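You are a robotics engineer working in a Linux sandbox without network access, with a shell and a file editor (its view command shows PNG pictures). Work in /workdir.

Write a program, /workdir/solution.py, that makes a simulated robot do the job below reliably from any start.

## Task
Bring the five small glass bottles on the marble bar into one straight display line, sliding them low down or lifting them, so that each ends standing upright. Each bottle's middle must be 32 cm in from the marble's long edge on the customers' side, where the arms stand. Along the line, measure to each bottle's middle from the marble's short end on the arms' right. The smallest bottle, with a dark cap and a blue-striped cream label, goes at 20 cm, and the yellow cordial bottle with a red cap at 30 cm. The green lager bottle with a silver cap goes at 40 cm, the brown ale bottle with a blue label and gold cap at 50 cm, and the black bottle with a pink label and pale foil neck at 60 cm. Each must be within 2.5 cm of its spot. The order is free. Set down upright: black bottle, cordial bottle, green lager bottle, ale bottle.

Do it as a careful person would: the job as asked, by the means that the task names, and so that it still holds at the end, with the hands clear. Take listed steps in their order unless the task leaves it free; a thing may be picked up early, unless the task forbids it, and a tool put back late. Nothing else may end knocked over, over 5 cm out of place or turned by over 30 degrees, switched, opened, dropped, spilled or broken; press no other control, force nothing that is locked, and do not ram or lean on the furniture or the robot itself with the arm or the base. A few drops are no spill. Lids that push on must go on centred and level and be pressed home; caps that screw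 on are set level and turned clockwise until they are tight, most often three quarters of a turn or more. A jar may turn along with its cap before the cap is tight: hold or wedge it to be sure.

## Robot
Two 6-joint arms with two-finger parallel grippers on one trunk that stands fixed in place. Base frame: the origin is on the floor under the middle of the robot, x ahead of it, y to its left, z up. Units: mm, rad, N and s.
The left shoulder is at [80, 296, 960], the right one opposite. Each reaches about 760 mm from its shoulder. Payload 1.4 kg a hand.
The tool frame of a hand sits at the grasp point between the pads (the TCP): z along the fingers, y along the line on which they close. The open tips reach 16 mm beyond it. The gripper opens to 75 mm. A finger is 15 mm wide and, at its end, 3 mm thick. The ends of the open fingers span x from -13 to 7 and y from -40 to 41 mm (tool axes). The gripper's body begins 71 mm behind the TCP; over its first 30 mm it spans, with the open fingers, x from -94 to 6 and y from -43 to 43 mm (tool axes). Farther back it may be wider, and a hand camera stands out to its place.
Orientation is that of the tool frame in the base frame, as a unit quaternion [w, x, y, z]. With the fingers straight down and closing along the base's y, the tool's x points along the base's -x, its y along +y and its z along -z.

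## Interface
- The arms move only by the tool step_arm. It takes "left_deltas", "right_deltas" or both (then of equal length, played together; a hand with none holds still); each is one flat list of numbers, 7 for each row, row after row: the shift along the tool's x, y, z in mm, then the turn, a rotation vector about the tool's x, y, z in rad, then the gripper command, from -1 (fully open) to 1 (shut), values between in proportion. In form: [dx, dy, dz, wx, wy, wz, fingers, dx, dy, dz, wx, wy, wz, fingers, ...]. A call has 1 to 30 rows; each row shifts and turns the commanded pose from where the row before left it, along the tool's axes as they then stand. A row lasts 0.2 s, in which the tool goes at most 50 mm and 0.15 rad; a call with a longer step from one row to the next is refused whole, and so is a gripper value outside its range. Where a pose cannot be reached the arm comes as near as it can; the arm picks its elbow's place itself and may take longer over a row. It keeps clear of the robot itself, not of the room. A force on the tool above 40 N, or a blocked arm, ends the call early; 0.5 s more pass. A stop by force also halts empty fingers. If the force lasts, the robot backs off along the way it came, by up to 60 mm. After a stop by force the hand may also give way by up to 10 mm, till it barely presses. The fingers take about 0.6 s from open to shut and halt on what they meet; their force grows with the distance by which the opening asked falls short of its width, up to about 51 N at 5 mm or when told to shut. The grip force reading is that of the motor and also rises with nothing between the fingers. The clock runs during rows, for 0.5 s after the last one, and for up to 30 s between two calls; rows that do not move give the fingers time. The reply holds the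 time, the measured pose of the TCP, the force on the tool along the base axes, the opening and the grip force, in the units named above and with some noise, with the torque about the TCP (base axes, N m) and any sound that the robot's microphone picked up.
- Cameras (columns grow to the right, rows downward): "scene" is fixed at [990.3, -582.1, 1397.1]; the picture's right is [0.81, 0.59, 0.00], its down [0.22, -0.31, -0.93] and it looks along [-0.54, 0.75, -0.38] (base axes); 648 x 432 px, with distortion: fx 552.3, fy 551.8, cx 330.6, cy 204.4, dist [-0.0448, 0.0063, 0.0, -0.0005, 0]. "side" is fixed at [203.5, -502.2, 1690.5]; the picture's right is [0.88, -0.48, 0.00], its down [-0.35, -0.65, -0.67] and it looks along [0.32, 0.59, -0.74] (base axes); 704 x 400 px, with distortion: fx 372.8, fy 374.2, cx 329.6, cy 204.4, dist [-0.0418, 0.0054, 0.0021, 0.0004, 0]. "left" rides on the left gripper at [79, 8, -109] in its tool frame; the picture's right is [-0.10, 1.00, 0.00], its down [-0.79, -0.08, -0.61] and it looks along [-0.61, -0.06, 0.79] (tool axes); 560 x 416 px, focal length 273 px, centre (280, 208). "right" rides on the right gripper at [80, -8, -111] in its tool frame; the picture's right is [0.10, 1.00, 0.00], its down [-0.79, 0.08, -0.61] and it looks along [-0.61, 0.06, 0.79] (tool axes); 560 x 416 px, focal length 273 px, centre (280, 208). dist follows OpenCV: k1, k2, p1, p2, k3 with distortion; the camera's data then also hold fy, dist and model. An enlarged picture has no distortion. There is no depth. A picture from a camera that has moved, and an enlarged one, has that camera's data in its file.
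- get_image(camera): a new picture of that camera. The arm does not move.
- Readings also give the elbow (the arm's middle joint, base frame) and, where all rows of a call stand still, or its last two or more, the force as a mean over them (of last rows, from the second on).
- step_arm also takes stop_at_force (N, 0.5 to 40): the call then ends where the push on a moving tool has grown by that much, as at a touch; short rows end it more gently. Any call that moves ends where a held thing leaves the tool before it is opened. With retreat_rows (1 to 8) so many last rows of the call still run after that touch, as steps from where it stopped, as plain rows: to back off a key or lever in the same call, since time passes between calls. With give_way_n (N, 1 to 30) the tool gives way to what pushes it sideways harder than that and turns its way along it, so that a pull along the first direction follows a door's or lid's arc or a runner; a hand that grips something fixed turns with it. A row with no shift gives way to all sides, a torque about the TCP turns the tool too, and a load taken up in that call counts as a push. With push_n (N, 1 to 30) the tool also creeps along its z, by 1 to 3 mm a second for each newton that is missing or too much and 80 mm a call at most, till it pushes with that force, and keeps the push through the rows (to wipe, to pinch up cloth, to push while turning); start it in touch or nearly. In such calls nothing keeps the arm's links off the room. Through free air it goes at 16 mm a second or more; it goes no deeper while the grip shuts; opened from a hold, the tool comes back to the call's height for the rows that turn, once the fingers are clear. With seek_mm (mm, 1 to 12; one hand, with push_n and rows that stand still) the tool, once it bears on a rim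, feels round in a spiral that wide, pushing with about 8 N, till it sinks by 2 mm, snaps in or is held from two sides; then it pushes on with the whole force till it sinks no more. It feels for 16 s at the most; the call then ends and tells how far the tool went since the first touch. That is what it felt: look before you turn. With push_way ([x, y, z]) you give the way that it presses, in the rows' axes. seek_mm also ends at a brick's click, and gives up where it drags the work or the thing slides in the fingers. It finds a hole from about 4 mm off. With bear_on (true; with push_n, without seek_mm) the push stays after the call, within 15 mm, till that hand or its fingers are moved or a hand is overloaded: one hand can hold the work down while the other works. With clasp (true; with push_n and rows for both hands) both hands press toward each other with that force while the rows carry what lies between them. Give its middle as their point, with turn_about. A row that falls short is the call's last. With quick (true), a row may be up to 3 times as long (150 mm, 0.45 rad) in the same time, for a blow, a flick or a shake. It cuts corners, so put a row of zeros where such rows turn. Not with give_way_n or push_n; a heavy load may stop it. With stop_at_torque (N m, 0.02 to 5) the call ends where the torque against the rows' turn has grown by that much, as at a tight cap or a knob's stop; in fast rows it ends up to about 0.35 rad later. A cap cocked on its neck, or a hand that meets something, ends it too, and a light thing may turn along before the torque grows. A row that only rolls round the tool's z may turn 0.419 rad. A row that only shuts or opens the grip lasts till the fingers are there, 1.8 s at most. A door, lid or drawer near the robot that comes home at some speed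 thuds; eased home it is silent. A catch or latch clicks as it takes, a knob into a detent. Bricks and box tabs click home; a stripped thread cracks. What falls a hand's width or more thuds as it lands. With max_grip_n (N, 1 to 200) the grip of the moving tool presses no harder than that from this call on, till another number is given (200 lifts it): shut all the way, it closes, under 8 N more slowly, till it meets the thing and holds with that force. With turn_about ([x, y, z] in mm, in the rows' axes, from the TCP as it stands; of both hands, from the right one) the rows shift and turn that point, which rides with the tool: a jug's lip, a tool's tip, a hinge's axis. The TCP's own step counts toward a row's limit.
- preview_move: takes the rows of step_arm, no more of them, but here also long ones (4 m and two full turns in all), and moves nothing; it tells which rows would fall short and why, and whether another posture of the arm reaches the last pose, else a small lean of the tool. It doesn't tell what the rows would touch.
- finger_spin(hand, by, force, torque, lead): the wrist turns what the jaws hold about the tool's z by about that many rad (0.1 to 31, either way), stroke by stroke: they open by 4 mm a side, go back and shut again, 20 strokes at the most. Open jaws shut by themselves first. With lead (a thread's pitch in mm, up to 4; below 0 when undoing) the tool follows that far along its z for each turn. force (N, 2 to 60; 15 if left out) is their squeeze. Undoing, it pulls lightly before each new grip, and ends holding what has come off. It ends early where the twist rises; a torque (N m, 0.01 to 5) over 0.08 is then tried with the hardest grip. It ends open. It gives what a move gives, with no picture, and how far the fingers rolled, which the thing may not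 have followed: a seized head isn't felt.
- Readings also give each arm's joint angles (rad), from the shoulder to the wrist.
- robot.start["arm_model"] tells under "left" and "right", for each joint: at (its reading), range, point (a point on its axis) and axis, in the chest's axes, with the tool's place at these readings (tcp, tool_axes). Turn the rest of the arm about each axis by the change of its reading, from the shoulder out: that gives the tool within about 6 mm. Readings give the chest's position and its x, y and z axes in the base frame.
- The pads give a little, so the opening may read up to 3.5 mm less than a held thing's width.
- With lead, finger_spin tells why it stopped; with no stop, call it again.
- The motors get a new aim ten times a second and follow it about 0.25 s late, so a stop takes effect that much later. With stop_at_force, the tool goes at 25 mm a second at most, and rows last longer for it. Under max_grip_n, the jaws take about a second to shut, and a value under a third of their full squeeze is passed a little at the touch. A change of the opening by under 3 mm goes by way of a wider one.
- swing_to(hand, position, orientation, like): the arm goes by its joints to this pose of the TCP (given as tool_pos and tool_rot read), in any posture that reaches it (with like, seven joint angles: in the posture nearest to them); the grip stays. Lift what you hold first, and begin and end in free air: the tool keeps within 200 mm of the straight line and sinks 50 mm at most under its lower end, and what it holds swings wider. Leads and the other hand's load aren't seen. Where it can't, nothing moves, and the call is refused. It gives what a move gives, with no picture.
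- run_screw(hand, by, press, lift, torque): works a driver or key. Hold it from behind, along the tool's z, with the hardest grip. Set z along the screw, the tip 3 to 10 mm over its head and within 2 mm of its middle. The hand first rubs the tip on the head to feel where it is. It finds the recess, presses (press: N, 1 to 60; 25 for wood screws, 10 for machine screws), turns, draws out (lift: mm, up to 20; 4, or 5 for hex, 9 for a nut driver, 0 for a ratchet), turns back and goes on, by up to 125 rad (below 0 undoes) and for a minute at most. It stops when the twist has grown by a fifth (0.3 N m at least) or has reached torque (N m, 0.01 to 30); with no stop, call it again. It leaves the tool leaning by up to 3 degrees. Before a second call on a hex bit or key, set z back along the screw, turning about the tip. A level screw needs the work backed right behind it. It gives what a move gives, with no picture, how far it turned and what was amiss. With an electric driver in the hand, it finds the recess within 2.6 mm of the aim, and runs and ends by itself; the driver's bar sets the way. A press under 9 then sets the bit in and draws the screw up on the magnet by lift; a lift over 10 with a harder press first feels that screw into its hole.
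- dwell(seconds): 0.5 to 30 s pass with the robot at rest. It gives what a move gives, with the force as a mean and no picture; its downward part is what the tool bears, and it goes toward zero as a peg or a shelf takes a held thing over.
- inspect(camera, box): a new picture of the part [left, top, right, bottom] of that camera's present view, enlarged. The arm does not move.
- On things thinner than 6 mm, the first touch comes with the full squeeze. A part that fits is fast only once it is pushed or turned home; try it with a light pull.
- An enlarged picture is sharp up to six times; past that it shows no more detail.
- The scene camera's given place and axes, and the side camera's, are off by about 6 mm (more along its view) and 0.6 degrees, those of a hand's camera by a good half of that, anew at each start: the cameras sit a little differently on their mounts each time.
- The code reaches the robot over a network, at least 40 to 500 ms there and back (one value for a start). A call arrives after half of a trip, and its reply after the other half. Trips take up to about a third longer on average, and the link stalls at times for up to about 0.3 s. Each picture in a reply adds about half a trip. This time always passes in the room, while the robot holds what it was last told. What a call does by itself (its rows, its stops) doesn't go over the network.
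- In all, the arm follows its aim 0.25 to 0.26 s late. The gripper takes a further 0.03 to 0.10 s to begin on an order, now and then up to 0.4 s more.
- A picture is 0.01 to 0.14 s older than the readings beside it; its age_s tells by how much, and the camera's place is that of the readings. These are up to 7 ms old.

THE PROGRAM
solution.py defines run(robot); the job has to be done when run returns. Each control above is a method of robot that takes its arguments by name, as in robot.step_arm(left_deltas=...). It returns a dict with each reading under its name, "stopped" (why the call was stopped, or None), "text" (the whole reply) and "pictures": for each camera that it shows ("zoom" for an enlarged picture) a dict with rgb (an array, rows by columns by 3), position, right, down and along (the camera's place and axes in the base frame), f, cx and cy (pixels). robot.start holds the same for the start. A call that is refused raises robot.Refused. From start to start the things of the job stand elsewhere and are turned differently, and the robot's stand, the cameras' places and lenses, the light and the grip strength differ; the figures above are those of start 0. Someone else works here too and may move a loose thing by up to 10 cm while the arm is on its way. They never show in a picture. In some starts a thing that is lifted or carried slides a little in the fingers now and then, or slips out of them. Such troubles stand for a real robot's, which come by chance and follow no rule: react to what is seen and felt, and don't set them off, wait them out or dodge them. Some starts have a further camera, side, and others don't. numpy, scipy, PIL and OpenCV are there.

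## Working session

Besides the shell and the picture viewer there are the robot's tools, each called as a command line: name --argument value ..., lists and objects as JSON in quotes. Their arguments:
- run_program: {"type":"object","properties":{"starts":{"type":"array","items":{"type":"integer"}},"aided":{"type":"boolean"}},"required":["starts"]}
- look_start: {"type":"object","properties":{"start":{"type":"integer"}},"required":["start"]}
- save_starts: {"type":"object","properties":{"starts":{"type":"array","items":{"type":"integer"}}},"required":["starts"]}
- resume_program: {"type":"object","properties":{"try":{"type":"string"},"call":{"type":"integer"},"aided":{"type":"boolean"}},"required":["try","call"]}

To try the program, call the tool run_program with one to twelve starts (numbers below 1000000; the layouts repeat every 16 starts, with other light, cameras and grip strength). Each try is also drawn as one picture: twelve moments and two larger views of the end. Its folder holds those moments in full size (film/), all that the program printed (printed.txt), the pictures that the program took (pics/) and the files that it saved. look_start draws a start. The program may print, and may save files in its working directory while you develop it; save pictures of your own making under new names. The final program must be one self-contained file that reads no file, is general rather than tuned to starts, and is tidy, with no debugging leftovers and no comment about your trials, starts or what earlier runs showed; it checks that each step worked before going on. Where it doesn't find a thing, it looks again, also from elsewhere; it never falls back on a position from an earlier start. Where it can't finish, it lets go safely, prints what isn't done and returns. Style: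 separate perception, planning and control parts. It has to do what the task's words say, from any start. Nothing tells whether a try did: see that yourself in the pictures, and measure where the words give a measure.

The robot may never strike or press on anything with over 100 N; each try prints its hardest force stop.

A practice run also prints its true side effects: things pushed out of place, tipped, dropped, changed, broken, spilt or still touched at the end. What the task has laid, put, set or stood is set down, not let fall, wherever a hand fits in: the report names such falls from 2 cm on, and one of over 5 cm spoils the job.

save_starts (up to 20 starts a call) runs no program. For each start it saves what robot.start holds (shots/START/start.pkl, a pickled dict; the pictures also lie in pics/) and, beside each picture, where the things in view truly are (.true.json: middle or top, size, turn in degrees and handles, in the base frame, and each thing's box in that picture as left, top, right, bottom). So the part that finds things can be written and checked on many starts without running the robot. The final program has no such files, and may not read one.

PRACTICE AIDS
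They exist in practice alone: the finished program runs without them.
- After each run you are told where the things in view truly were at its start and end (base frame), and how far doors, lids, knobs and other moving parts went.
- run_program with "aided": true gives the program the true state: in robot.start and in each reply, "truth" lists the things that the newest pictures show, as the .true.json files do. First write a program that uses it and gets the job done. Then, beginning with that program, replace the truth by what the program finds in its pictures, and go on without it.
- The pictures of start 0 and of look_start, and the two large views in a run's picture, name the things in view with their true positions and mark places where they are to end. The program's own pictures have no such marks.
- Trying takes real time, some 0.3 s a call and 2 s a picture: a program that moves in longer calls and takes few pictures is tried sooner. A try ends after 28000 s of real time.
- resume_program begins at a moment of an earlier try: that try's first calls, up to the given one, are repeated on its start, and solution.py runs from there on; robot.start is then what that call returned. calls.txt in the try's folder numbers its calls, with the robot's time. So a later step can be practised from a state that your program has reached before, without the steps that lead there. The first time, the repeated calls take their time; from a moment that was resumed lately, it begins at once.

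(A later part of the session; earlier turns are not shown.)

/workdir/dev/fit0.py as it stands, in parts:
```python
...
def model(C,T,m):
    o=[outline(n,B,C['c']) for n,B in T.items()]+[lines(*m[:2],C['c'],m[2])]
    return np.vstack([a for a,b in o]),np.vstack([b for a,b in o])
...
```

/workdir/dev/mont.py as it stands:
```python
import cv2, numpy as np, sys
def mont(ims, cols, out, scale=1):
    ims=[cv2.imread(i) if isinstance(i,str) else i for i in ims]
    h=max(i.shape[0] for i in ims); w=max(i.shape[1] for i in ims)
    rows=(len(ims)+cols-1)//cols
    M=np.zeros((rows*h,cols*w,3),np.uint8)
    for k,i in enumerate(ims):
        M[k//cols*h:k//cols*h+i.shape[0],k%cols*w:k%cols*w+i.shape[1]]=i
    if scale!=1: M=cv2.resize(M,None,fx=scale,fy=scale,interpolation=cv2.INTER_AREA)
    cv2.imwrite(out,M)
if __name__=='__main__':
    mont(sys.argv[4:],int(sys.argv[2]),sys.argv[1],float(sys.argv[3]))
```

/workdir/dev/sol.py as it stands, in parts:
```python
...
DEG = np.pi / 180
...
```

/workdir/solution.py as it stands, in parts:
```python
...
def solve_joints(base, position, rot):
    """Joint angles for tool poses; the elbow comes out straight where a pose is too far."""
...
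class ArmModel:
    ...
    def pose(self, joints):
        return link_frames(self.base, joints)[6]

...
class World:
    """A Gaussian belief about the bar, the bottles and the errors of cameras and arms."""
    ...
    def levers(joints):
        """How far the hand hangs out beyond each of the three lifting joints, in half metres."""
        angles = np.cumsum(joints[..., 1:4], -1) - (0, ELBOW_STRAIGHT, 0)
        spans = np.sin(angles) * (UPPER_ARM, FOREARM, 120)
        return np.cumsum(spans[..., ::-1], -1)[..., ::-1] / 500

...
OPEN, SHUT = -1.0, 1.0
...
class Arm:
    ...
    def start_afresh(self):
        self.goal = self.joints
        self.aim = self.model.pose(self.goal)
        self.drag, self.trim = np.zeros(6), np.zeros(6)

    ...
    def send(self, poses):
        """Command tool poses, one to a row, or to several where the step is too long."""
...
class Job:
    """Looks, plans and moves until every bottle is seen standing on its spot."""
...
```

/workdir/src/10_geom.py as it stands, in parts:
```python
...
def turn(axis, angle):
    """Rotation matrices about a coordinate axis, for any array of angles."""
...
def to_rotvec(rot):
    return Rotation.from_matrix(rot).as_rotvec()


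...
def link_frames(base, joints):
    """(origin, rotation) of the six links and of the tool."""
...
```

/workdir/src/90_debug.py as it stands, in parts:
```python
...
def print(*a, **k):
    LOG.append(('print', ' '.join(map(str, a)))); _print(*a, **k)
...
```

```bash
cd /workdir && cat > dev/lg.py <<'E'
from common import *
d=glob.glob('runs/'+sys.argv[1])[0]; lo,hi=int(sys.argv[2]),int(sys.argv[3])
L=pickle.load(open(d+'/log.pkl','rb'))
for e in L:
    if e[0]=='call': c=e
    if not lo<=c[1]<=hi: continue
    r=c[4]
    if e[0]=='arm':
        h=e[1]; base=np.array([60,300. if h=='left' else -300,960]); p,R=link_frames(base,e[7])[6]; g,G=link_frames(base,e[2])[6]; Z=turn(2,-e[2][0])
        print(c[1],'%.0f'%r['t'],h[0],'/'.join(x for x in c[5] if x not in('send','call','follow')),'n%d'%(len(c[3][h+'_deltas'])//7),g.round().astype(int),'e',(Z@(p-g)).round(1),(Z@to_rotvec(R@G.T)/DEG).round(1),'aim',(Z@(e[3][0]-p)).round().astype(int),round((Z@to_rotvec(e[3][1]@R.T))[1]/DEG,1),'F',(Z@r[h+'_wrist_force']).round().astype(int),'w',r[h+'_width'],round(r[h+'_finger_force']),r['stopped'] or '',[l[:250] for l in r['text'].split('\n') if 'reach' in l or 'sound' in l.lower() or 'heard' in l.lower()] or '')
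    elif e[0] in('print','note'): print('   ',*e[1:])
    elif e[0]=='found' and len(sys.argv)>4: print('    found',np.round(e[1],1),e[2])
E
python3 dev/lg.py 010_start0 15 110
```

```text
15 22 l survey/go n1 [ 226  236 1181] e [-1.7 -1.   0.6] [-0.2  0.2  0. ] aim [-1  1 -1] -0.0 F [-1  3 -1] w 75.0 0  
16 23 r survey/go n4 [ 217 -217 1181] e [-2.6 -0.3 -0.9] [ 0.   0.3 -0.1] aim [0 0 0] -0.2 F [ 1 -3  0] w 75.0 0  
17 28 r take/transit n7 [ 362 -178 1186] e [ 0.2  0.2 -1.4] [-0.   0.3 -0. ] aim [ 2 -1 -2] 0.1 F [-1  1  0] w 75.0 0  
22 31 r take/transit n7 [ 513 -176 1171] e [ 0.3  0.1 -2.9] [-0.2  0.6 -0.1] aim [ 2 -1 -3] -0.1 F [-1  0  2] w 75.0 0  
27 34 r take/transit n7 [ 597 -155 1042] e [-0.3 -1.  -1.5] [-0.1  0.2  0. ] aim [ 1  0 -6] 0.5 F [-1  0  1] w 75.0 0  
32 38 r take n7 [ 623 -134 1047] e [-0.2  0.4 -0.9] [ 0.  -0.2  0.1] aim [ 2  1 -4] 0.9 F [-8 -1  0] w 75.0 0  
37 41 r take n6 [ 650 -108 1047] e [-0.3 -0.7 -1. ] [-0.  -0.2  0. ] aim [ 2  2 -5] 1.0 F [-3 -1  0] w 75.0 0  
38 42 r take/set_fingers n4 [ 650 -108 1047] e [-0.3 -0.2 -0.7] [-0.1  0.1  0.2] aim [ 2  2 -5] 0.7 F [-4  0  1] w 46.1 51  
39 44 r carry/go n6 [ 650 -108 1059] e [ -1.5  -0.4 -11.1] [-0.1  1.6  0. ] aim [ 0  2 20] -2.2 F [-4  0 -4] w 46.1 51  
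40 45 r carry/settle n2 [ 650 -108 1059] e [ -1.9  -0.6 -10.2] [ 0.   1.9 -0.2] aim [ 2  2 29] -4.2 F [ 7 -1 -3] w 46.1 51  
41 46 r carry/settle n2 [ 650 -108 1059] e [ -2.   -0.1 -10.3] [-0.2  1.9 -0.1] aim [ 3  3 38] -5.8 F [-1  0 -5] w 46.1 51  
42 47 r carry/settle n2 [ 650 -108 1059] e [-1.5  0.1 -9.1] [ 0.1  1.8 -0.1] aim [ 3  3 45] -7.1 F [ 0 -1 -5] w 46.1 51  
43 48 r carry/settle n2 [ 650 -108 1059] e [-1.1  0.3 -8.1] [ 0.   1.5 -0.1] aim [ 3  2 52] -8.3 F [ 3 -1 -4] w 46.1 51  
44 49 r carry/settle n2 [ 650 -108 1059] e [ 0.2  0.5 -2.8] [-0.2  0.2  0.1] aim [ 2  1 53] -8.2 F [-1  0 -6] w 46.1 51  
47 52 r carry n10 [ 687 -179 1059] e [-0.7 -0.1 -1.4] [-0.2  0.1  0.2] aim [ 7 -2 39] -6.4 F [-1 -1 -4] w 46.1 51  
50 54 r carry n10 [ 723 -252 1059] e [-0.1  0.7 -2.6] [-0.1  0.6  0.2] aim [ 6 -2 39] -6.6 F [-13   1  -7] w 46.1 51  
51 56 r carry/settle n2 [ 723 -252 1059] e [0.6 0.5 0.9] [ 0.  -0.1  0.2] aim [ 3 -3 45] -7.2 F [ 3  0 -2] w 46.1 51  
54 58 r set_down/go n6 [ 724 -252 1047] e [-0.7  0.4  1.3] [0.2 0.1 0. ] aim [ 6 -3 35] -6.4 F [ 2  0 -1] w 46.1 51  
55 59 r set_down/relax n5 [ 724 -252 1047] e [-0.3  0.3 -1. ] [0.2 0.  0. ] aim [ 1 -3 -9] 0.7 F [-4  1  0] w 46.1 51  
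56 61 r set_down/set_fingers n4 [ 724 -252 1047] e [-0.6  0.7 -0.6] [0.1 0.  0.1] aim [ 1 -3 -9] 0.7 F [ 0  1 -1] w 75.0 0  
57 64 r set_down n10 [ 648 -254 1046] e [ 0.6  0.5 -1.8] [ 0.3  0.2 -0. ] aim [-2  1  7] -0.8 F [ 5 -1  0] w 75.0 0  
58 68 r withdraw/transit n18 [ 217 -217 1181] e [ 0.1 -0.1  0.5] [-0.2 -0.5  0.6] aim [-2  1  1] 0.0 F [ 0 -1 -2] w 75.0 0  
63 73 l take/transit n8 [ 338  206 1129] e [-1.   0.1  1.2] [-0.  -0.2 -0.1] aim [0 1 0] -0.2 F [ 0 -2  0] w 75.0 0  
68 77 l take/transit n8 [ 423  232 1035] e [-0.5  0.1 -3.4] [ 0.1  0.8 -0.1] aim [2 1 4] -0.8 F [-3 -1 -2] w 75.0 0  
73 80 l take n7 [ 459  232 1041] e [-0.3  0.4 -5. ] [-0.   0.8 -0.1] aim [2 0 5] -0.8 F [-3 -1 -1] w 75.0 0  
74 81 l take/settle n2 [ 459  232 1041] e [-0.3  1.   1.7] [ 0.1 -0.1  0.4] aim [ 1 -1  9] -1.5 F [ 0  0 -2] w 75.0 0  
75 82 l take/settle n2 [ 459  232 1041] e [ 0.9 -0.3  4.2] [ 0.1 -0.7 -0. ] aim [ 0 -1 -1] -0.0 F [-2  0  0] w 75.0 0  
76 83 l take/settle n2 [ 459  232 1041] e [ 0.8  0.1 -1.7] [-0.1  0.4 -0.1] aim [-2 -1 -5] 0.6 F [-1  0  2] w 75.0 0  
77 84 l take/settle n2 [ 459  232 1041] e [0.  0.1 0.7] [-0.1 -0.1 -0. ] aim [-2 -1  2] -0.5 F [3 0 0] w 75.0 0  
82 87 l take n6 [ 495  229 1041] e [-1.7 -0.5 -3.7] [-0.3  0.4  0. ] aim [3 1 4] -0.7 F [-6 -2 -1] w 75.0 0  
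83 88 l take/settle n2 [ 495  229 1041] e [-0.6 -0.4 -1. ] [-0.1  0.   0. ] aim [3 1 4] -0.7 F [-5 -1  0] w 75.0 0  
84 89 l take/set_fingers n4 [ 495  229 1041] e [0.  0.7 0.1] [ 0.   0.1 -0.1] aim [2 0 3] -0.8 F [-3  0  0] w 57.8 51  
85 91 l carry/go n7 [ 496  228 1053] e [ -1.8  -0.2 -10.8] [-0.   1.8 -0.1] aim [ 2  0 20] -3.0 F [ 1  0 -4] w 57.8 51  
86 92 l carry/settle n2 [ 496  228 1053] e [ -2.2  -0.2 -10.4] [-0.   1.8 -0.1] aim [ 3  0 30] -4.9 F [ 2  0 -4] w 57.8 51  
87 93 l carry/settle n2 [ 496  228 1053] e [-3.2 -0.3 -9.9] [0.  2.1 0.1] aim [ 5  0 39] -6.6 F [ 2  0 -4] w 57.8 51  
88 94 l carry/settle n2 [ 496  228 1053] e [-3.1 -0.4 -9.6] [0.1 2.1 0. ] aim [ 7  1 47] -8.2 F [ 2  0 -5] w 57.8 51  
89 95 l carry/settle n2 [ 496  228 1053] e [-3.1  0.1 -9.4] [0.1 2.1 0.3] aim [ 8  1 54] -9.8 F [ 0 -1 -6] w 57.8 51  
90 96 l carry/settle n2 [ 496  228 1053] e [-2.8 -0.7 -8.9] [ 0.   1.9 -0.2] aim [ 9  2 62] -11.3 F [ 2 -1 -8] w 57.8 51  
91 97 l carry/settle n2 [ 496  228 1053] e [-1.9  1.  -6.4] [-0.1  1.5  0. ] aim [ 9  1 67] -12.3 F [ 0 -1 -8] w 57.8 52  
94 100 l carry n13 [ 621  145 1056] e [-0.9  0.3 -8.2] [0.1 0.9 0.2] aim [10 -1 60] -10.2 F [-8  0 -8] w 57.8 51  
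95 101 l carry/settle n2 [ 621  145 1056] e [-0.   0.6 -4.7] [0.1 0.8 0.1] aim [ 5 -1 76] -12.1 F [-1  0 -8] w 57.8 51  
96 102 l carry/settle n2 [ 621  145 1056] e [-0.1  0.2 -3.7] [ 0.   0.6 -0. ] aim [ 5 -2 80] -12.8 F [ 1  0 -8] w 57.8 51  
97 103 l carry/settle n2 [ 621  145 1056] e [ 0.5 -0.5 -2.2] [-0.1  0.4 -0. ] aim [ 4 -1 82] -13.1 F [ 0  0 -7] w 57.8 52  
100 107 l carry n13 [ 729   43 1059] e [0.1 0.8 3.3] [ 0.  -0.4 -0.1] aim [ 3 -3 63] -10.6 F [ 4  1 -4] w 57.3 49  
101 108 l carry/settle n2 [ 729   43 1059] e [  2.2   0.7 -10.3] [-0.1  0.7  0.1] aim [ 1 -3 71] -10.8 F [-14   0  -8] w 57.3 48  
102 109 l carry/settle n2 [ 729   43 1059] e [ -1.1   1.1 -14.9] [0.2 2.  0. ] aim [ -3  -4 102] -14.2 F [-1  1  0] w 57.3 48 stopped in row 2 (left hand): the arm was blocked; the commanded pose is now the measured one 
    the left arm was stopped on its way
```

```bash
cd /workdir && python3 dev/lg.py 010_start4 36 110; python3 dev/lg.py 010_start9 34 110; python3 dev/lg.py 010_start13 165 210;  python3 dev/lg.py 010_start13 30 165 | grep -E "carry n|set_down/go"
```

```text
36 42 l carry/go n7 [ 539  225 1058] e [-0.4  1.1 -9.5] [-0.   1.2  0.5] aim [ 1  0 19] -2.4 F [-2  0 -5] w 59.2 59  
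37 43 l carry/settle n2 [ 539  225 1058] e [-2.7  0.8 -9.2] [0.1 1.6 0.5] aim [ 3 -1 27] -3.9 F [ 2  0 -4] w 59.2 59  
38 44 l carry/settle n2 [ 539  225 1058] e [-2.7  1.1 -8.8] [-0.   2.  -0.1] aim [ 5 -2 36] -6.0 F [ 2  0 -3] w 59.2 59  
39 45 l carry/settle n2 [ 539  225 1058] e [-2.4 -1.  -8.2] [ 0.   2.  -0.2] aim [ 6 -1 42] -7.5 F [ 4  0 -3] w 59.2 59  
40 46 l carry/settle n2 [ 539  225 1058] e [-2.4 -0.2 -8.1] [-0.   2.  -0.1] aim [ 7  0 49] -9.0 F [ 3  0 -4] w 59.2 59  
41 47 l carry/settle n2 [ 539  225 1058] e [-2.3 -0.5 -7.9] [ 0.1  1.8 -0. ] aim [ 8  0 56] -10.2 F [ 2  0 -3] w 59.2 59  
42 48 l carry/settle n2 [ 539  225 1058] e [-2.3 -0.5 -7.6] [ 0.1  1.8 -0. ] aim [ 9  1 62] -11.6 F [ 3  1 -3] w 59.2 59  
45 51 l carry n13 [ 658  312 1059] e [-0.1 -3.6 -8.7] [-0.   0.6 -1. ] aim [ 9  5 53] -8.7 F [-7  0 -5] w 59.2 59  
46 52 l carry/settle n2 [ 658  312 1059] e [-0.2 -0.  -7.3] [-0.4  1.2 -0.1] aim [ 5  4 72] -11.2 F [ 1  0 -6] w 59.2 59  
47 53 l carry/settle n2 [ 658  312 1059] e [-0.3  1.5 -7.1] [0.1 1.2 0.7] aim [ 4  2 79] -12.5 F [ 3  0 -7] w 59.2 59  
48 55 l carry/settle n2 [ 658  312 1059] e [ -1.    0.5 -10.3] [0.1 1.7 0.3] aim [ 4  1 88] -14.0 F [ 0  0 -1] w 59.2 59 stopped in row 2 (left hand): the arm was blocked; the commanded pose is now the measured one 
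    the left arm was stopped on its way
34 47 r carry/go n7 [ 494   23 1064] e [ -0.7   0.  -10.6] [0.  1.5 0.3] aim [ 1  0 20] -2.5 F [ 0  0 -4] w 58.6 50  
35 48 r carry/settle n2 [ 494   23 1064] e [ -0.9   0.1 -10.1] [-0.   1.4  0. ] aim [ 2  0 30] -4.1 F [ 3 -1 -5] w 58.6 50  
36 49 r carry/settle n2 [ 494   23 1064] e [-2.  -0.1 -9.5] [0.1 1.7 0. ] aim [ 3  0 37] -5.5 F [ 1 -1 -5] w 58.6 50  
37 50 r carry/settle n2 [ 494   23 1064] e [-2.  -0.2 -9. ] [ 0.1  1.7 -0.2] aim [ 4  0 45] -6.8 F [ 0  0 -9] w 58.6 50  
38 52 r carry/settle n2 [ 494   23 1064] e [-2.1  0.3 -9.2] [-0.1  1.8  0. ] aim [ 5  0 52] -8.2 F [ 3 -1 -6] w 58.6 50  
39 53 r carry/settle n2 [ 494   23 1064] e [-2.1  0.1 -8.9] [-0.1  1.8  0. ] aim [ 5  0 60] -9.6 F [ 1  0 -6] w 58.6 50  
40 54 r carry/settle n2 [ 494   23 1064] e [-2.1 -0.1 -8.3] [-0.1  1.6 -0.1] aim [ 6  0 66] -10.8 F [ 0 -1 -7] w 58.6 49  
43 57 r carry n9 [ 556   90 1065] e [-2.9 -0.5 -9.8] [-0.2  1.8 -0.5] aim [ 9 -2 56] -9.1 F [-13   2  -8] w 58.6 50  
44 58 r carry/settle n2 [ 556   90 1065] e [-2.   0.3 -6.7] [0.1 1.5 0.3] aim [ 8 -3 67] -11.0 F [-7  1 -7] w 58.6 50  
45 59 r carry/settle n2 [ 556   90 1065] e [-1.8 -0.3 -5.1] [0.1 1.3 0.1] aim [ 8 -3 73] -12.2 F [-5  0 -6] w 58.6 50  
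46 60 r carry/settle n2 [ 556   90 1065] e [0.2 0.2 0.9] [-0.1 -0.1  0.1] aim [ 7 -2 71] -11.7 F [-5 -1 -6] w 58.6 50  
49 63 r carry n9 [ 620  156 1067] e [ 1.4 -1.  -5. ] [-0.1 -0.2 -0.3] aim [ 3 -1 71] -10.6 F [-13   0  -8] w 58.6 50  
50 65 r carry/settle n2 [ 620  156 1067] e [ -2.1  -0.  -11.2] [-0.   2.3 -0.1] aim [ 0 -2 99] -14.6 F [-1  0  0] w 58.6 50 stopped in row 2 (right hand): the arm was blocked; the commanded pose is now the measured one 
    the right arm was stopped on its way
167 169 l take/transit n7 [ 519   47 1051] e [ 0.2 -0.9 -0.6] [-0.2  0.2 -0. ] aim [ 0  0 -6] 0.4 F [ 3 -1  3] w 75.1 0  
172 172 l take n7 [ 552   35 1053] e [-0.5  0.1 -1.1] [-0.2 -0.   0. ] aim [ 2  1 -3] 0.6 F [-6 -1  0] w 75.1 0  
177 175 l take n6 [ 587   19 1054] e [-0.3 -0.4 -1.6] [-0.2 -0.   0.2] aim [ 2  2 -4] 0.6 F [-8  1 -1] w 75.1 0  
178 176 l take/settle n2 [ 587   19 1054] e [ 0.8 -0.   0.9] [-0.  -0.1  0.2] aim [ 1  2 -3] 0.5 F [-2 -1 -1] w 75.1 0  
179 178 l take/set_fingers n4 [ 587   19 1054] e [ 0.9 -0.4  0.8] [ 0.2  0.  -0.1] aim [ 1  2 -3] 0.4 F [-3  0  0] w 57.7 57  
180 180 l carry/go n7 [ 587   19 1066] e [ 0.1 -0.1 -9.5] [ 0.2  1.4 -0.1] aim [-1  1 19] -2.2 F [ 6  0 -3] w 57.7 58  
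181 181 l carry/settle n2 [ 587   19 1066] e [ 0.   1.  -9.1] [ 0.1  1.4 -0.1] aim [-1  0 28] -3.7 F [ 3  0 -3] w 57.7 58  
182 182 l carry/settle n2 [ 587   19 1066] e [-0.3 -0.2 -8.8] [-0.3  1.5  0.1] aim [-1  0 35] -4.9 F [ 6  0 -4] w 57.7 58  
183 183 l carry/settle n2 [ 587   19 1066] e [-0.5 -0.4 -8.3] [ 0.1  1.4 -0.1] aim [-1  1 42] -5.9 F [ 9  0 -6] w 57.7 58  
184 184 l carry/settle n2 [ 587   19 1066] e [-2.2  0.6 -8.1] [0.  1.7 0.1] aim [ 1  0 48] -7.2 F [ 8  0 -3] w 57.7 58  
185 185 l carry/settle n2 [ 587   19 1066] e [-2.2 -0.1 -7.9] [ 0.1  1.7 -0. ] aim [ 2  0 55] -8.5 F [ 6  0 -4] w 57.7 58  
186 186 l carry/settle n2 [ 587   19 1066] e [-2.5  0.4 -7.6] [0.  1.4 0. ] aim [ 3 -1 61] -9.5 F [ 7  1 -3] w 57.7 58  
189 189 l carry n11 [ 618  -50 1067] e [-3.   2.9 -8.6] [0.4 1.8 0.6] aim [ 6 -2 46] -8.2 F [-14  -1  -7] w 57.7 57  
190 190 l carry/settle n2 [ 618  -50 1067] e [-2.7 -0.4 -7.9] [0.1 1.6 0.3] aim [ 7 -2 54] -9.6 F [-3  0 -4] w 57.7 58  
191 190 l carry/settle n2 [ 618  -50 1067] e [-1.4  0.4 -7.9] [0.  1.3 0.1] aim [ 7 -1 61] -10.6 F [-7 -1 -5] w 57.7 58  
192 192 l carry/settle n2 [ 618  -50 1067] e [-0.7  0.  -4.2] [-0.3  0.7 -0.3] aim [ 5 -2 71] -11.6 F [-4  0 -7] w 57.7 58  
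193 193 l carry/settle n2 [ 618  -50 1067] e [-2.1 -0.1 -9.9] [0.2 2.  0. ] aim [ 4 -1 89] -14.5 F [-1  1 -1] w 57.7 58 stopped in row 2 (left hand): the arm was blocked; the commanded pose is now the measured one 
    the left arm was stopped on its way
45 50 r carry n10 [ 625 -250 1058] e [ -1.6   2.6 -10.3] [0.4 1.6 0.7] aim [ 9 -4 56] -9.8 F [-10  -1  -6] w 53.6 58  
52 55 r set_down/go n6 [ 625 -250 1046] e [ 1.  -0.   6.3] [-0.2 -0.8  0.2] aim [ 8 -3 57] -10.5 F [ 1  1 -3] w 53.6 58  
90 94 r carry n9 [ 536 -351 1057] e [ 2.1 -0.2  0.1] [ 0.   0.  -0.1] aim [ 8 -1 37] -7.0 F [-7  0 -6] w 45.9 58  
93 96 r carry n9 [ 625 -351 1058] e [ 1.9 -0.7 -1.2] [ 0.1 -0.2 -0.4] aim [ 8 -1 35] -6.3 F [-7  0 -5] w 45.9 58  
97 99 r set_down/go n6 [ 625 -351 1046] e [ 1.3 -0.1  4.2] [ 0.  -0.2  0. ] aim [ 6 -1 28] -6.1 F [1 1 1] w 45.9 58  
137 139 r carry n14 [ 611 -110 1057] e [ 2.5  4.1 -8. ] [0.2 1.2 0.9] aim [ 2 -1 62] -10.4 F [ 6  0 -4] w 57.4 58  
143 145 r carry n15 [ 623 -150 1057] e [0.1 0.6 2.7] [-0.  -0.7  0.3] aim [ 6  0 54] -9.9 F [-10  -1  -7] w 57.4 58  
148 150 r set_down/go n7 [ 623 -150 1045] e [-0.1  1.   2.6] [-0.1 -0.1 -0.1] aim [ 7 -1 46] -9.6 F [-2 -1 -4] w 57.4 58  
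```

```bash
cd /workdir && cat src/[0-4]*.py > solution.py && cat >> solution.py <<'E'

def run(robot):
    np.set_printoptions(precision=1,suppress=True)
    j=Job(robot); a=j.arms['left']; a.fingers=SHUT; q0=a.joints
    def ramp(tag,dq,n,hold=0):
        a.start_afresh(); q=a.joints; P=[a.model.pose(q+(q0-q+dq)*min(k,n)/n) for k in range(1,n+1+hold)]
        try: a.send(P); k=len(P)
        except Interrupted: k=int(a.reply['stopped'].split('row ')[1].split()[0])
        p,R=a.model.pose(a.joints)
        print(tag,'row',k,'of',len(P),'off %.0f mm %.1f deg'%(np.linalg.norm(P[k-1][0]-p),np.linalg.norm(to_rotvec(P[k-1][1]@R.T))/DEG),'dq',(solve_joints(a.model.base,*P[k-1])-a.joints)[1:4]*1000,'dz %.1f'%(p-a.model.pose(q0)[0])[2],a.reply['left_wrist_force'],bool(a.reply['stopped']))
        if not a.reply['stopped']: a.send([a.model.pose(q0+dq*k/12) for k in range(11,-1,-1)])
    lv=World.levers(q0)*.5; sag=-np.r_[0,lv/(80,80,15),0,0]; print(lv)
    ramp('slow9',sag*9,26,3); ramp('slow10',sag*10,26,3); ramp('fast10',sag*10,6,6)
    ramp('wrist',np.array([0,0,0,-.3,0,0]),30); ramp('shoulder',np.array([0,-.2,0,.12,0,0]),30)
    ramp('slow11',sag*11,26,3)
E
```

```text
(no output)
```

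resume_program --try "010_start4" --call 35 --aided true

```text
start 4: the program crashed; ended at 40 s after 0 calls; force stops 0; side effects: bottle fizz is still touched; picture: runs/011_start4/film.png
truly, at the start (base frame, mm): sealed dash bottle middle [640.0, -181.0, 1030.0], turned -90.0 degrees; marble bar serving end top [800.0, 700.0, 945.0], turned -90.0 degrees; sealed cordial bottle middle [597.0, -58.0, 1053.0], turned -167.0 degrees; sealed beer bottle middle [683.0, -4.0, 1059.0], turned -168.0 degrees; sealed ale bottle middle [540.0, 59.0, 1059.0], turned 9.0 degrees; sealed sparkling wine bottle middle [531.0, 226.0, 1070.0], turned -114.0 degrees
truly, at the end (base frame, mm): sealed dash bottle middle [640.0, -181.0, 1030.0], turned -90.0 degrees; marble bar serving end top [800.0, 700.0, 945.0], turned -90.0 degrees; sealed cordial bottle middle [597.0, -58.0, 1053.0], turned -167.0 degrees; sealed beer bottle middle [683.0, -4.0, 1059.0], turned -168.0 degrees; sealed ale bottle middle [540.0, 59.0, 1059.0], turned 9.0 degrees; sealed sparkling wine bottle middle [531.0, 226.0, 1070.0], turned -114.0 degrees
Traceback (most recent call last):
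  File "solution.py", line 1356, in run
    j=Job(robot); a=j.arms['left']; a.fingers=SHUT; q0=a.joints
  File "solution.py", line 1212, in __init__
    self.robot, self.world = robot, World(robot.start)
                                    ~~~~~^^^^^^^^^^^^^
  File "solution.py", line 309, in __init__
    self.arms = {hand: ArmModel(hand, start) for hand in HANDS}
                       ~~~~~~~~^^^^^^^^^^^^^
  File "solution.py", line 262, in __init__
    eye, axes = picture_pose(start["pictures"][hand])
                             ~~~~~~~~~~~~~~~~~^^^^^^
KeyError: 'left'
```

resume_program --try "010_start0" --call 102 --aided true

```text
start 0: the program crashed; ended at 109 s after 0 calls; force stops 0; side effects: bottle stout is still touched; picture: runs/012_start0/film.png
truly, at the start (base frame, mm): sealed dash bottle middle [647.0, -110.0, 1030.0], turned -129.0 degrees; marble bar serving end top [750.0, 450.0, 945.0], turned -90.0 degrees; sealed cordial bottle middle [514.0, -51.0, 1053.0], turned 83.0 degrees; sealed beer bottle middle [529.0, 35.0, 1059.0], turned -111.0 degrees; sealed ale bottle middle [482.0, 230.0, 1059.0], turned 119.0 degrees; sealed sparkling wine bottle middle [708.0, 269.0, 1070.0], turned -21.0 degrees
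truly, at the end (base frame, mm): sealed dash bottle middle [718.0, -248.0, 1030.0], turned -169.0 degrees; marble bar serving end top [750.0, 450.0, 945.0], turned -90.0 degrees; sealed cordial bottle middle [514.0, -51.0, 1053.0], turned 83.0 degrees; sealed beer bottle middle [529.0, 35.0, 1059.0], turned -111.0 degrees; sealed ale bottle middle [721.0, 48.0, 1060.0], turned 89.0 degrees; sealed sparkling wine bottle middle [708.0, 269.0, 1070.0], turned -21.0 degrees
Traceback (most recent call last):
  File "solution.py", line 1356, in run
    j=Job(robot); a=j.arms['left']; a.fingers=SHUT; q0=a.joints
  File "solution.py", line 1212, in __init__
    self.robot, self.world = robot, World(robot.start)
                                    ~~~~~^^^^^^^^^^^^^
  File "solution.py", line 309, in __init__
    self.arms = {hand: ArmModel(hand, start) for hand in HANDS}
                       ~~~~~~~~^^^^^^^^^^^^^
  File "solution.py", line 262, in __init__
    eye, axes = picture_pose(start["pictures"][hand])
                             ~~~~~~~~~~~~~~~~~^^^^^^
KeyError: 'left'
```

```bash
cd /workdir && sed -i "s/^    j=Job(robot); a=j.arms/    for h in HANDS: robot.start['pictures'].update(robot.get_image(camera=h)['pictures'])\n&/" solution.py && tail -20 solution.py | head -6; wc -l src/*
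```

```text
def run(robot):
    Job(robot).run()

def run(robot):
   63 src/00_head.py
   74 src/05_bottles.py
  152 src/10_geom.py
  570 src/20_percept.py
  232 src/30_plan.py
  261 src/40_control.py
   38 src/90_debug.py
 1390 total
```

resume_program --try "010_start4" --call 35 --aided true

```text
start 4: the program crashed; ended at 47 s after 3 calls; force stops 0; side effects: bottle fizz is still touched; picture: runs/013_start4/film.png
truly, at the start (base frame, mm): sealed dash bottle middle [640.0, -181.0, 1030.0], turned -90.0 degrees; marble bar serving end top [800.0, 700.0, 945.0], turned -90.0 degrees; sealed cordial bottle middle [597.0, -58.0, 1053.0], turned -167.0 degrees; sealed beer bottle middle [683.0, -4.0, 1059.0], turned -168.0 degrees; sealed ale bottle middle [540.0, 59.0, 1059.0], turned 9.0 degrees; sealed sparkling wine bottle middle [531.0, 226.0, 1070.0], turned -114.0 degrees
truly, at the end (base frame, mm): sealed dash bottle middle [640.0, -181.0, 1030.0], turned -90.0 degrees; marble bar serving end top [800.0, 700.0, 945.0], turned -90.0 degrees; sealed cordial bottle middle [597.0, -58.0, 1053.0], turned -167.0 degrees; sealed beer bottle middle [683.0, -4.0, 1059.0], turned -168.0 degrees; sealed ale bottle middle [540.0, 59.0, 1059.0], turned 9.0 degrees; sealed sparkling wine bottle middle [531.0, 226.0, 1070.0], turned -114.0 degrees
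[0.4 0.4 0.1]
Traceback (most recent call last):
  File "solution.py", line 1366, in run
    ramp('slow9',sag*9,26,3); ramp('slow10',sag*10,26,3); ramp('fast10',sag*10,6,6)
    ~~~~^^^^^^^^^^^^^^^^^^^^
  File "solution.py", line 1360, in ramp
    try: a.send(P); k=len(P)
         ~~~~~~^^^
  File "solution.py", line 1147, in send
    trace("move", self)
    ^^^^^
NameError: name 'trace' is not defined. Did you forget to import 'trace'?
```

resume_program --try "010_start0" --call 102 --aided true

```text
start 0: the program crashed; ended at 116 s after 3 calls; force stops 0; side effects: bottle stout is still touched; picture: runs/014_start0/film.png
truly, at the start (base frame, mm): sealed dash bottle middle [647.0, -110.0, 1030.0], turned -129.0 degrees; marble bar serving end top [750.0, 450.0, 945.0], turned -90.0 degrees; sealed cordial bottle middle [514.0, -51.0, 1053.0], turned 83.0 degrees; sealed beer bottle middle [529.0, 35.0, 1059.0], turned -111.0 degrees; sealed ale bottle middle [482.0, 230.0, 1059.0], turned 119.0 degrees; sealed sparkling wine bottle middle [708.0, 269.0, 1070.0], turned -21.0 degrees
truly, at the end (base frame, mm): sealed dash bottle middle [718.0, -248.0, 1030.0], turned -169.0 degrees; marble bar serving end top [750.0, 450.0, 945.0], turned -90.0 degrees; sealed cordial bottle middle [514.0, -51.0, 1053.0], turned 83.0 degrees; sealed beer bottle middle [529.0, 35.0, 1059.0], turned -111.0 degrees; sealed ale bottle middle [717.0, 49.0, 1068.0], turned 90.0 degrees; sealed sparkling wine bottle middle [708.0, 269.0, 1070.0], turned -21.0 degrees
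[0.6 0.4 0.1]
Traceback (most recent call last):
  File "solution.py", line 1366, in run
    ramp('slow9',sag*9,26,3); ramp('slow10',sag*10,26,3); ramp('fast10',sag*10,6,6)
    ~~~~^^^^^^^^^^^^^^^^^^^^
  File "solution.py", line 1360, in ramp
    try: a.send(P); k=len(P)
         ~~~~~~^^^
  File "solution.py", line 1147, in send
    trace("move", self)
    ^^^^^
NameError: name 'trace' is not defined. Did you forget to import 'trace'?
```

```bash
cd /workdir && sed -i "s/lv=World.levers(q0)\*.5;/lv=-joint_screws(link_frames(a.model.base,q0),a.model.pose(q0)[0])[2,1:4]\/1000;/; s/print(lv)/print(lv*1000)/" solution.py && echo "
def trace(*a): pass" >> solution.py
```

```text
(no output)
```

resume_program --try "010_start4" --call 35 --aided true

```text
start 4: the program ran to its end; ended at 93 s after 14 calls; force stops 0; side effects: bottle fizz is still touched; picture: runs/015_start4/film.png
truly, at the start (base frame, mm): sealed dash bottle middle [640.0, -181.0, 1030.0], turned -90.0 degrees; marble bar serving end top [800.0, 700.0, 945.0], turned -90.0 degrees; sealed cordial bottle middle [597.0, -58.0, 1053.0], turned -167.0 degrees; sealed beer bottle middle [683.0, -4.0, 1059.0], turned -168.0 degrees; sealed ale bottle middle [540.0, 59.0, 1059.0], turned 9.0 degrees; sealed sparkling wine bottle middle [531.0, 226.0, 1070.0], turned -114.0 degrees
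truly, at the end (base frame, mm): sealed dash bottle middle [640.0, -181.0, 1030.0], turned -90.0 degrees; marble bar serving end top [800.0, 700.0, 945.0], turned -90.0 degrees; sealed cordial bottle middle [597.0, -58.0, 1053.0], turned -167.0 degrees; sealed beer bottle middle [683.0, -4.0, 1059.0], turned -168.0 degrees; sealed ale bottle middle [540.0, 59.0, 1059.0], turned 9.0 degrees; sealed sparkling wine bottle middle [533.0, 225.0, 1071.0], turned -114.0 degrees
[465.6 463.8 230.5]
slow9 row 29 of 29 off 78 mm 13.5 deg dq [ -46.3  -43.6 -145.6] dz 5.1 [0.2, -0.2, -7.4] False
slow10 row 29 of 29 off 78 mm 13.3 deg dq [ -47.2  -48.1 -137.4] dz 13.5 [1.3, 0.4, -8.2] False
fast10 row 12 of 12 off 78 mm 13.0 deg dq [ -48.8  -50.  -128.4] dz 14.0 [-0.6, -1.0, -8.5] False
wrist row 30 of 30 off 64 mm 10.9 deg dq [ -37.4  -37.4 -116. ] dz 8.2 [-2.0, 0.8, -6.1] False
shoulder row 30 of 30 off 58 mm 11.5 deg dq [ -30.   -19.6 -151.6] dz 5.3 [4.0, -0.3, -7.4] False
slow11 row 29 of 29 off 75 mm 13.0 deg dq [ -46.6  -39.4 -141.4] dz 26.0 [-2.9, 0.0, -7.9] False
```

resume_program --try "010_start0" --call 102 --aided true

```text
start 0: the program ran to its end; ended at 153 s after 10 calls; force stops 0; side effects: bottle stout is still touched; bottle stout does not stay where it was left; picture: runs/016_start0/film.png
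truly, at the start (base frame, mm): sealed dash bottle middle [647.0, -110.0, 1030.0], turned -129.0 degrees; marble bar serving end top [750.0, 450.0, 945.0], turned -90.0 degrees; sealed cordial bottle middle [514.0, -51.0, 1053.0], turned 83.0 degrees; sealed beer bottle middle [529.0, 35.0, 1059.0], turned -111.0 degrees; sealed ale bottle middle [482.0, 230.0, 1059.0], turned 119.0 degrees; sealed sparkling wine bottle middle [708.0, 269.0, 1070.0], turned -21.0 degrees
truly, at the end (base frame, mm): sealed dash bottle middle [718.0, -248.0, 1030.0], turned -169.0 degrees; marble bar serving end top [750.0, 450.0, 945.0], turned -90.0 degrees; sealed cordial bottle middle [514.0, -51.0, 1053.0], turned 83.0 degrees; sealed beer bottle middle [529.0, 35.0, 1059.0], turned -111.0 degrees; sealed ale bottle middle [711.0, 49.0, 1089.0], turned 92.0 degrees; sealed sparkling wine bottle middle [708.0, 269.0, 1070.0], turned -21.0 degrees
[693.  457.6 212.2]
slow9 row 29 of 29 off 106 mm 16.0 deg dq [ -66.3  -52.6 -160.7] dz 0.4 [-4.1, 1.2, -1.3] True
slow10 row 29 of 29 off 117 mm 16.7 deg dq [ -34.1 -148.3 -110. ] dz 1.2 [2.4, -0.6, -3.1] True
fast10 row 12 of 12 off 104 mm 14.7 deg dq [   9.3 -209.6  -55.9] dz 14.2 [0.4, -0.9, -3.2] True
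wrist row 30 of 30 off 21 mm 2.7 deg dq [-42.3  38.6 -39.9] dz 45.9 [0.1, 0.2, -7.3] False
shoulder row 30 of 30 off 30 mm 3.0 deg dq [  96.8 -252.6  103.6] dz 80.3 [-1.5, 0.2, -7.1] False
slow11 row 29 of 29 off 97 mm 13.6 deg dq [  18.  -218.5  -35.1] dz 32.4 [1.7, -0.7, -3.5] True
```

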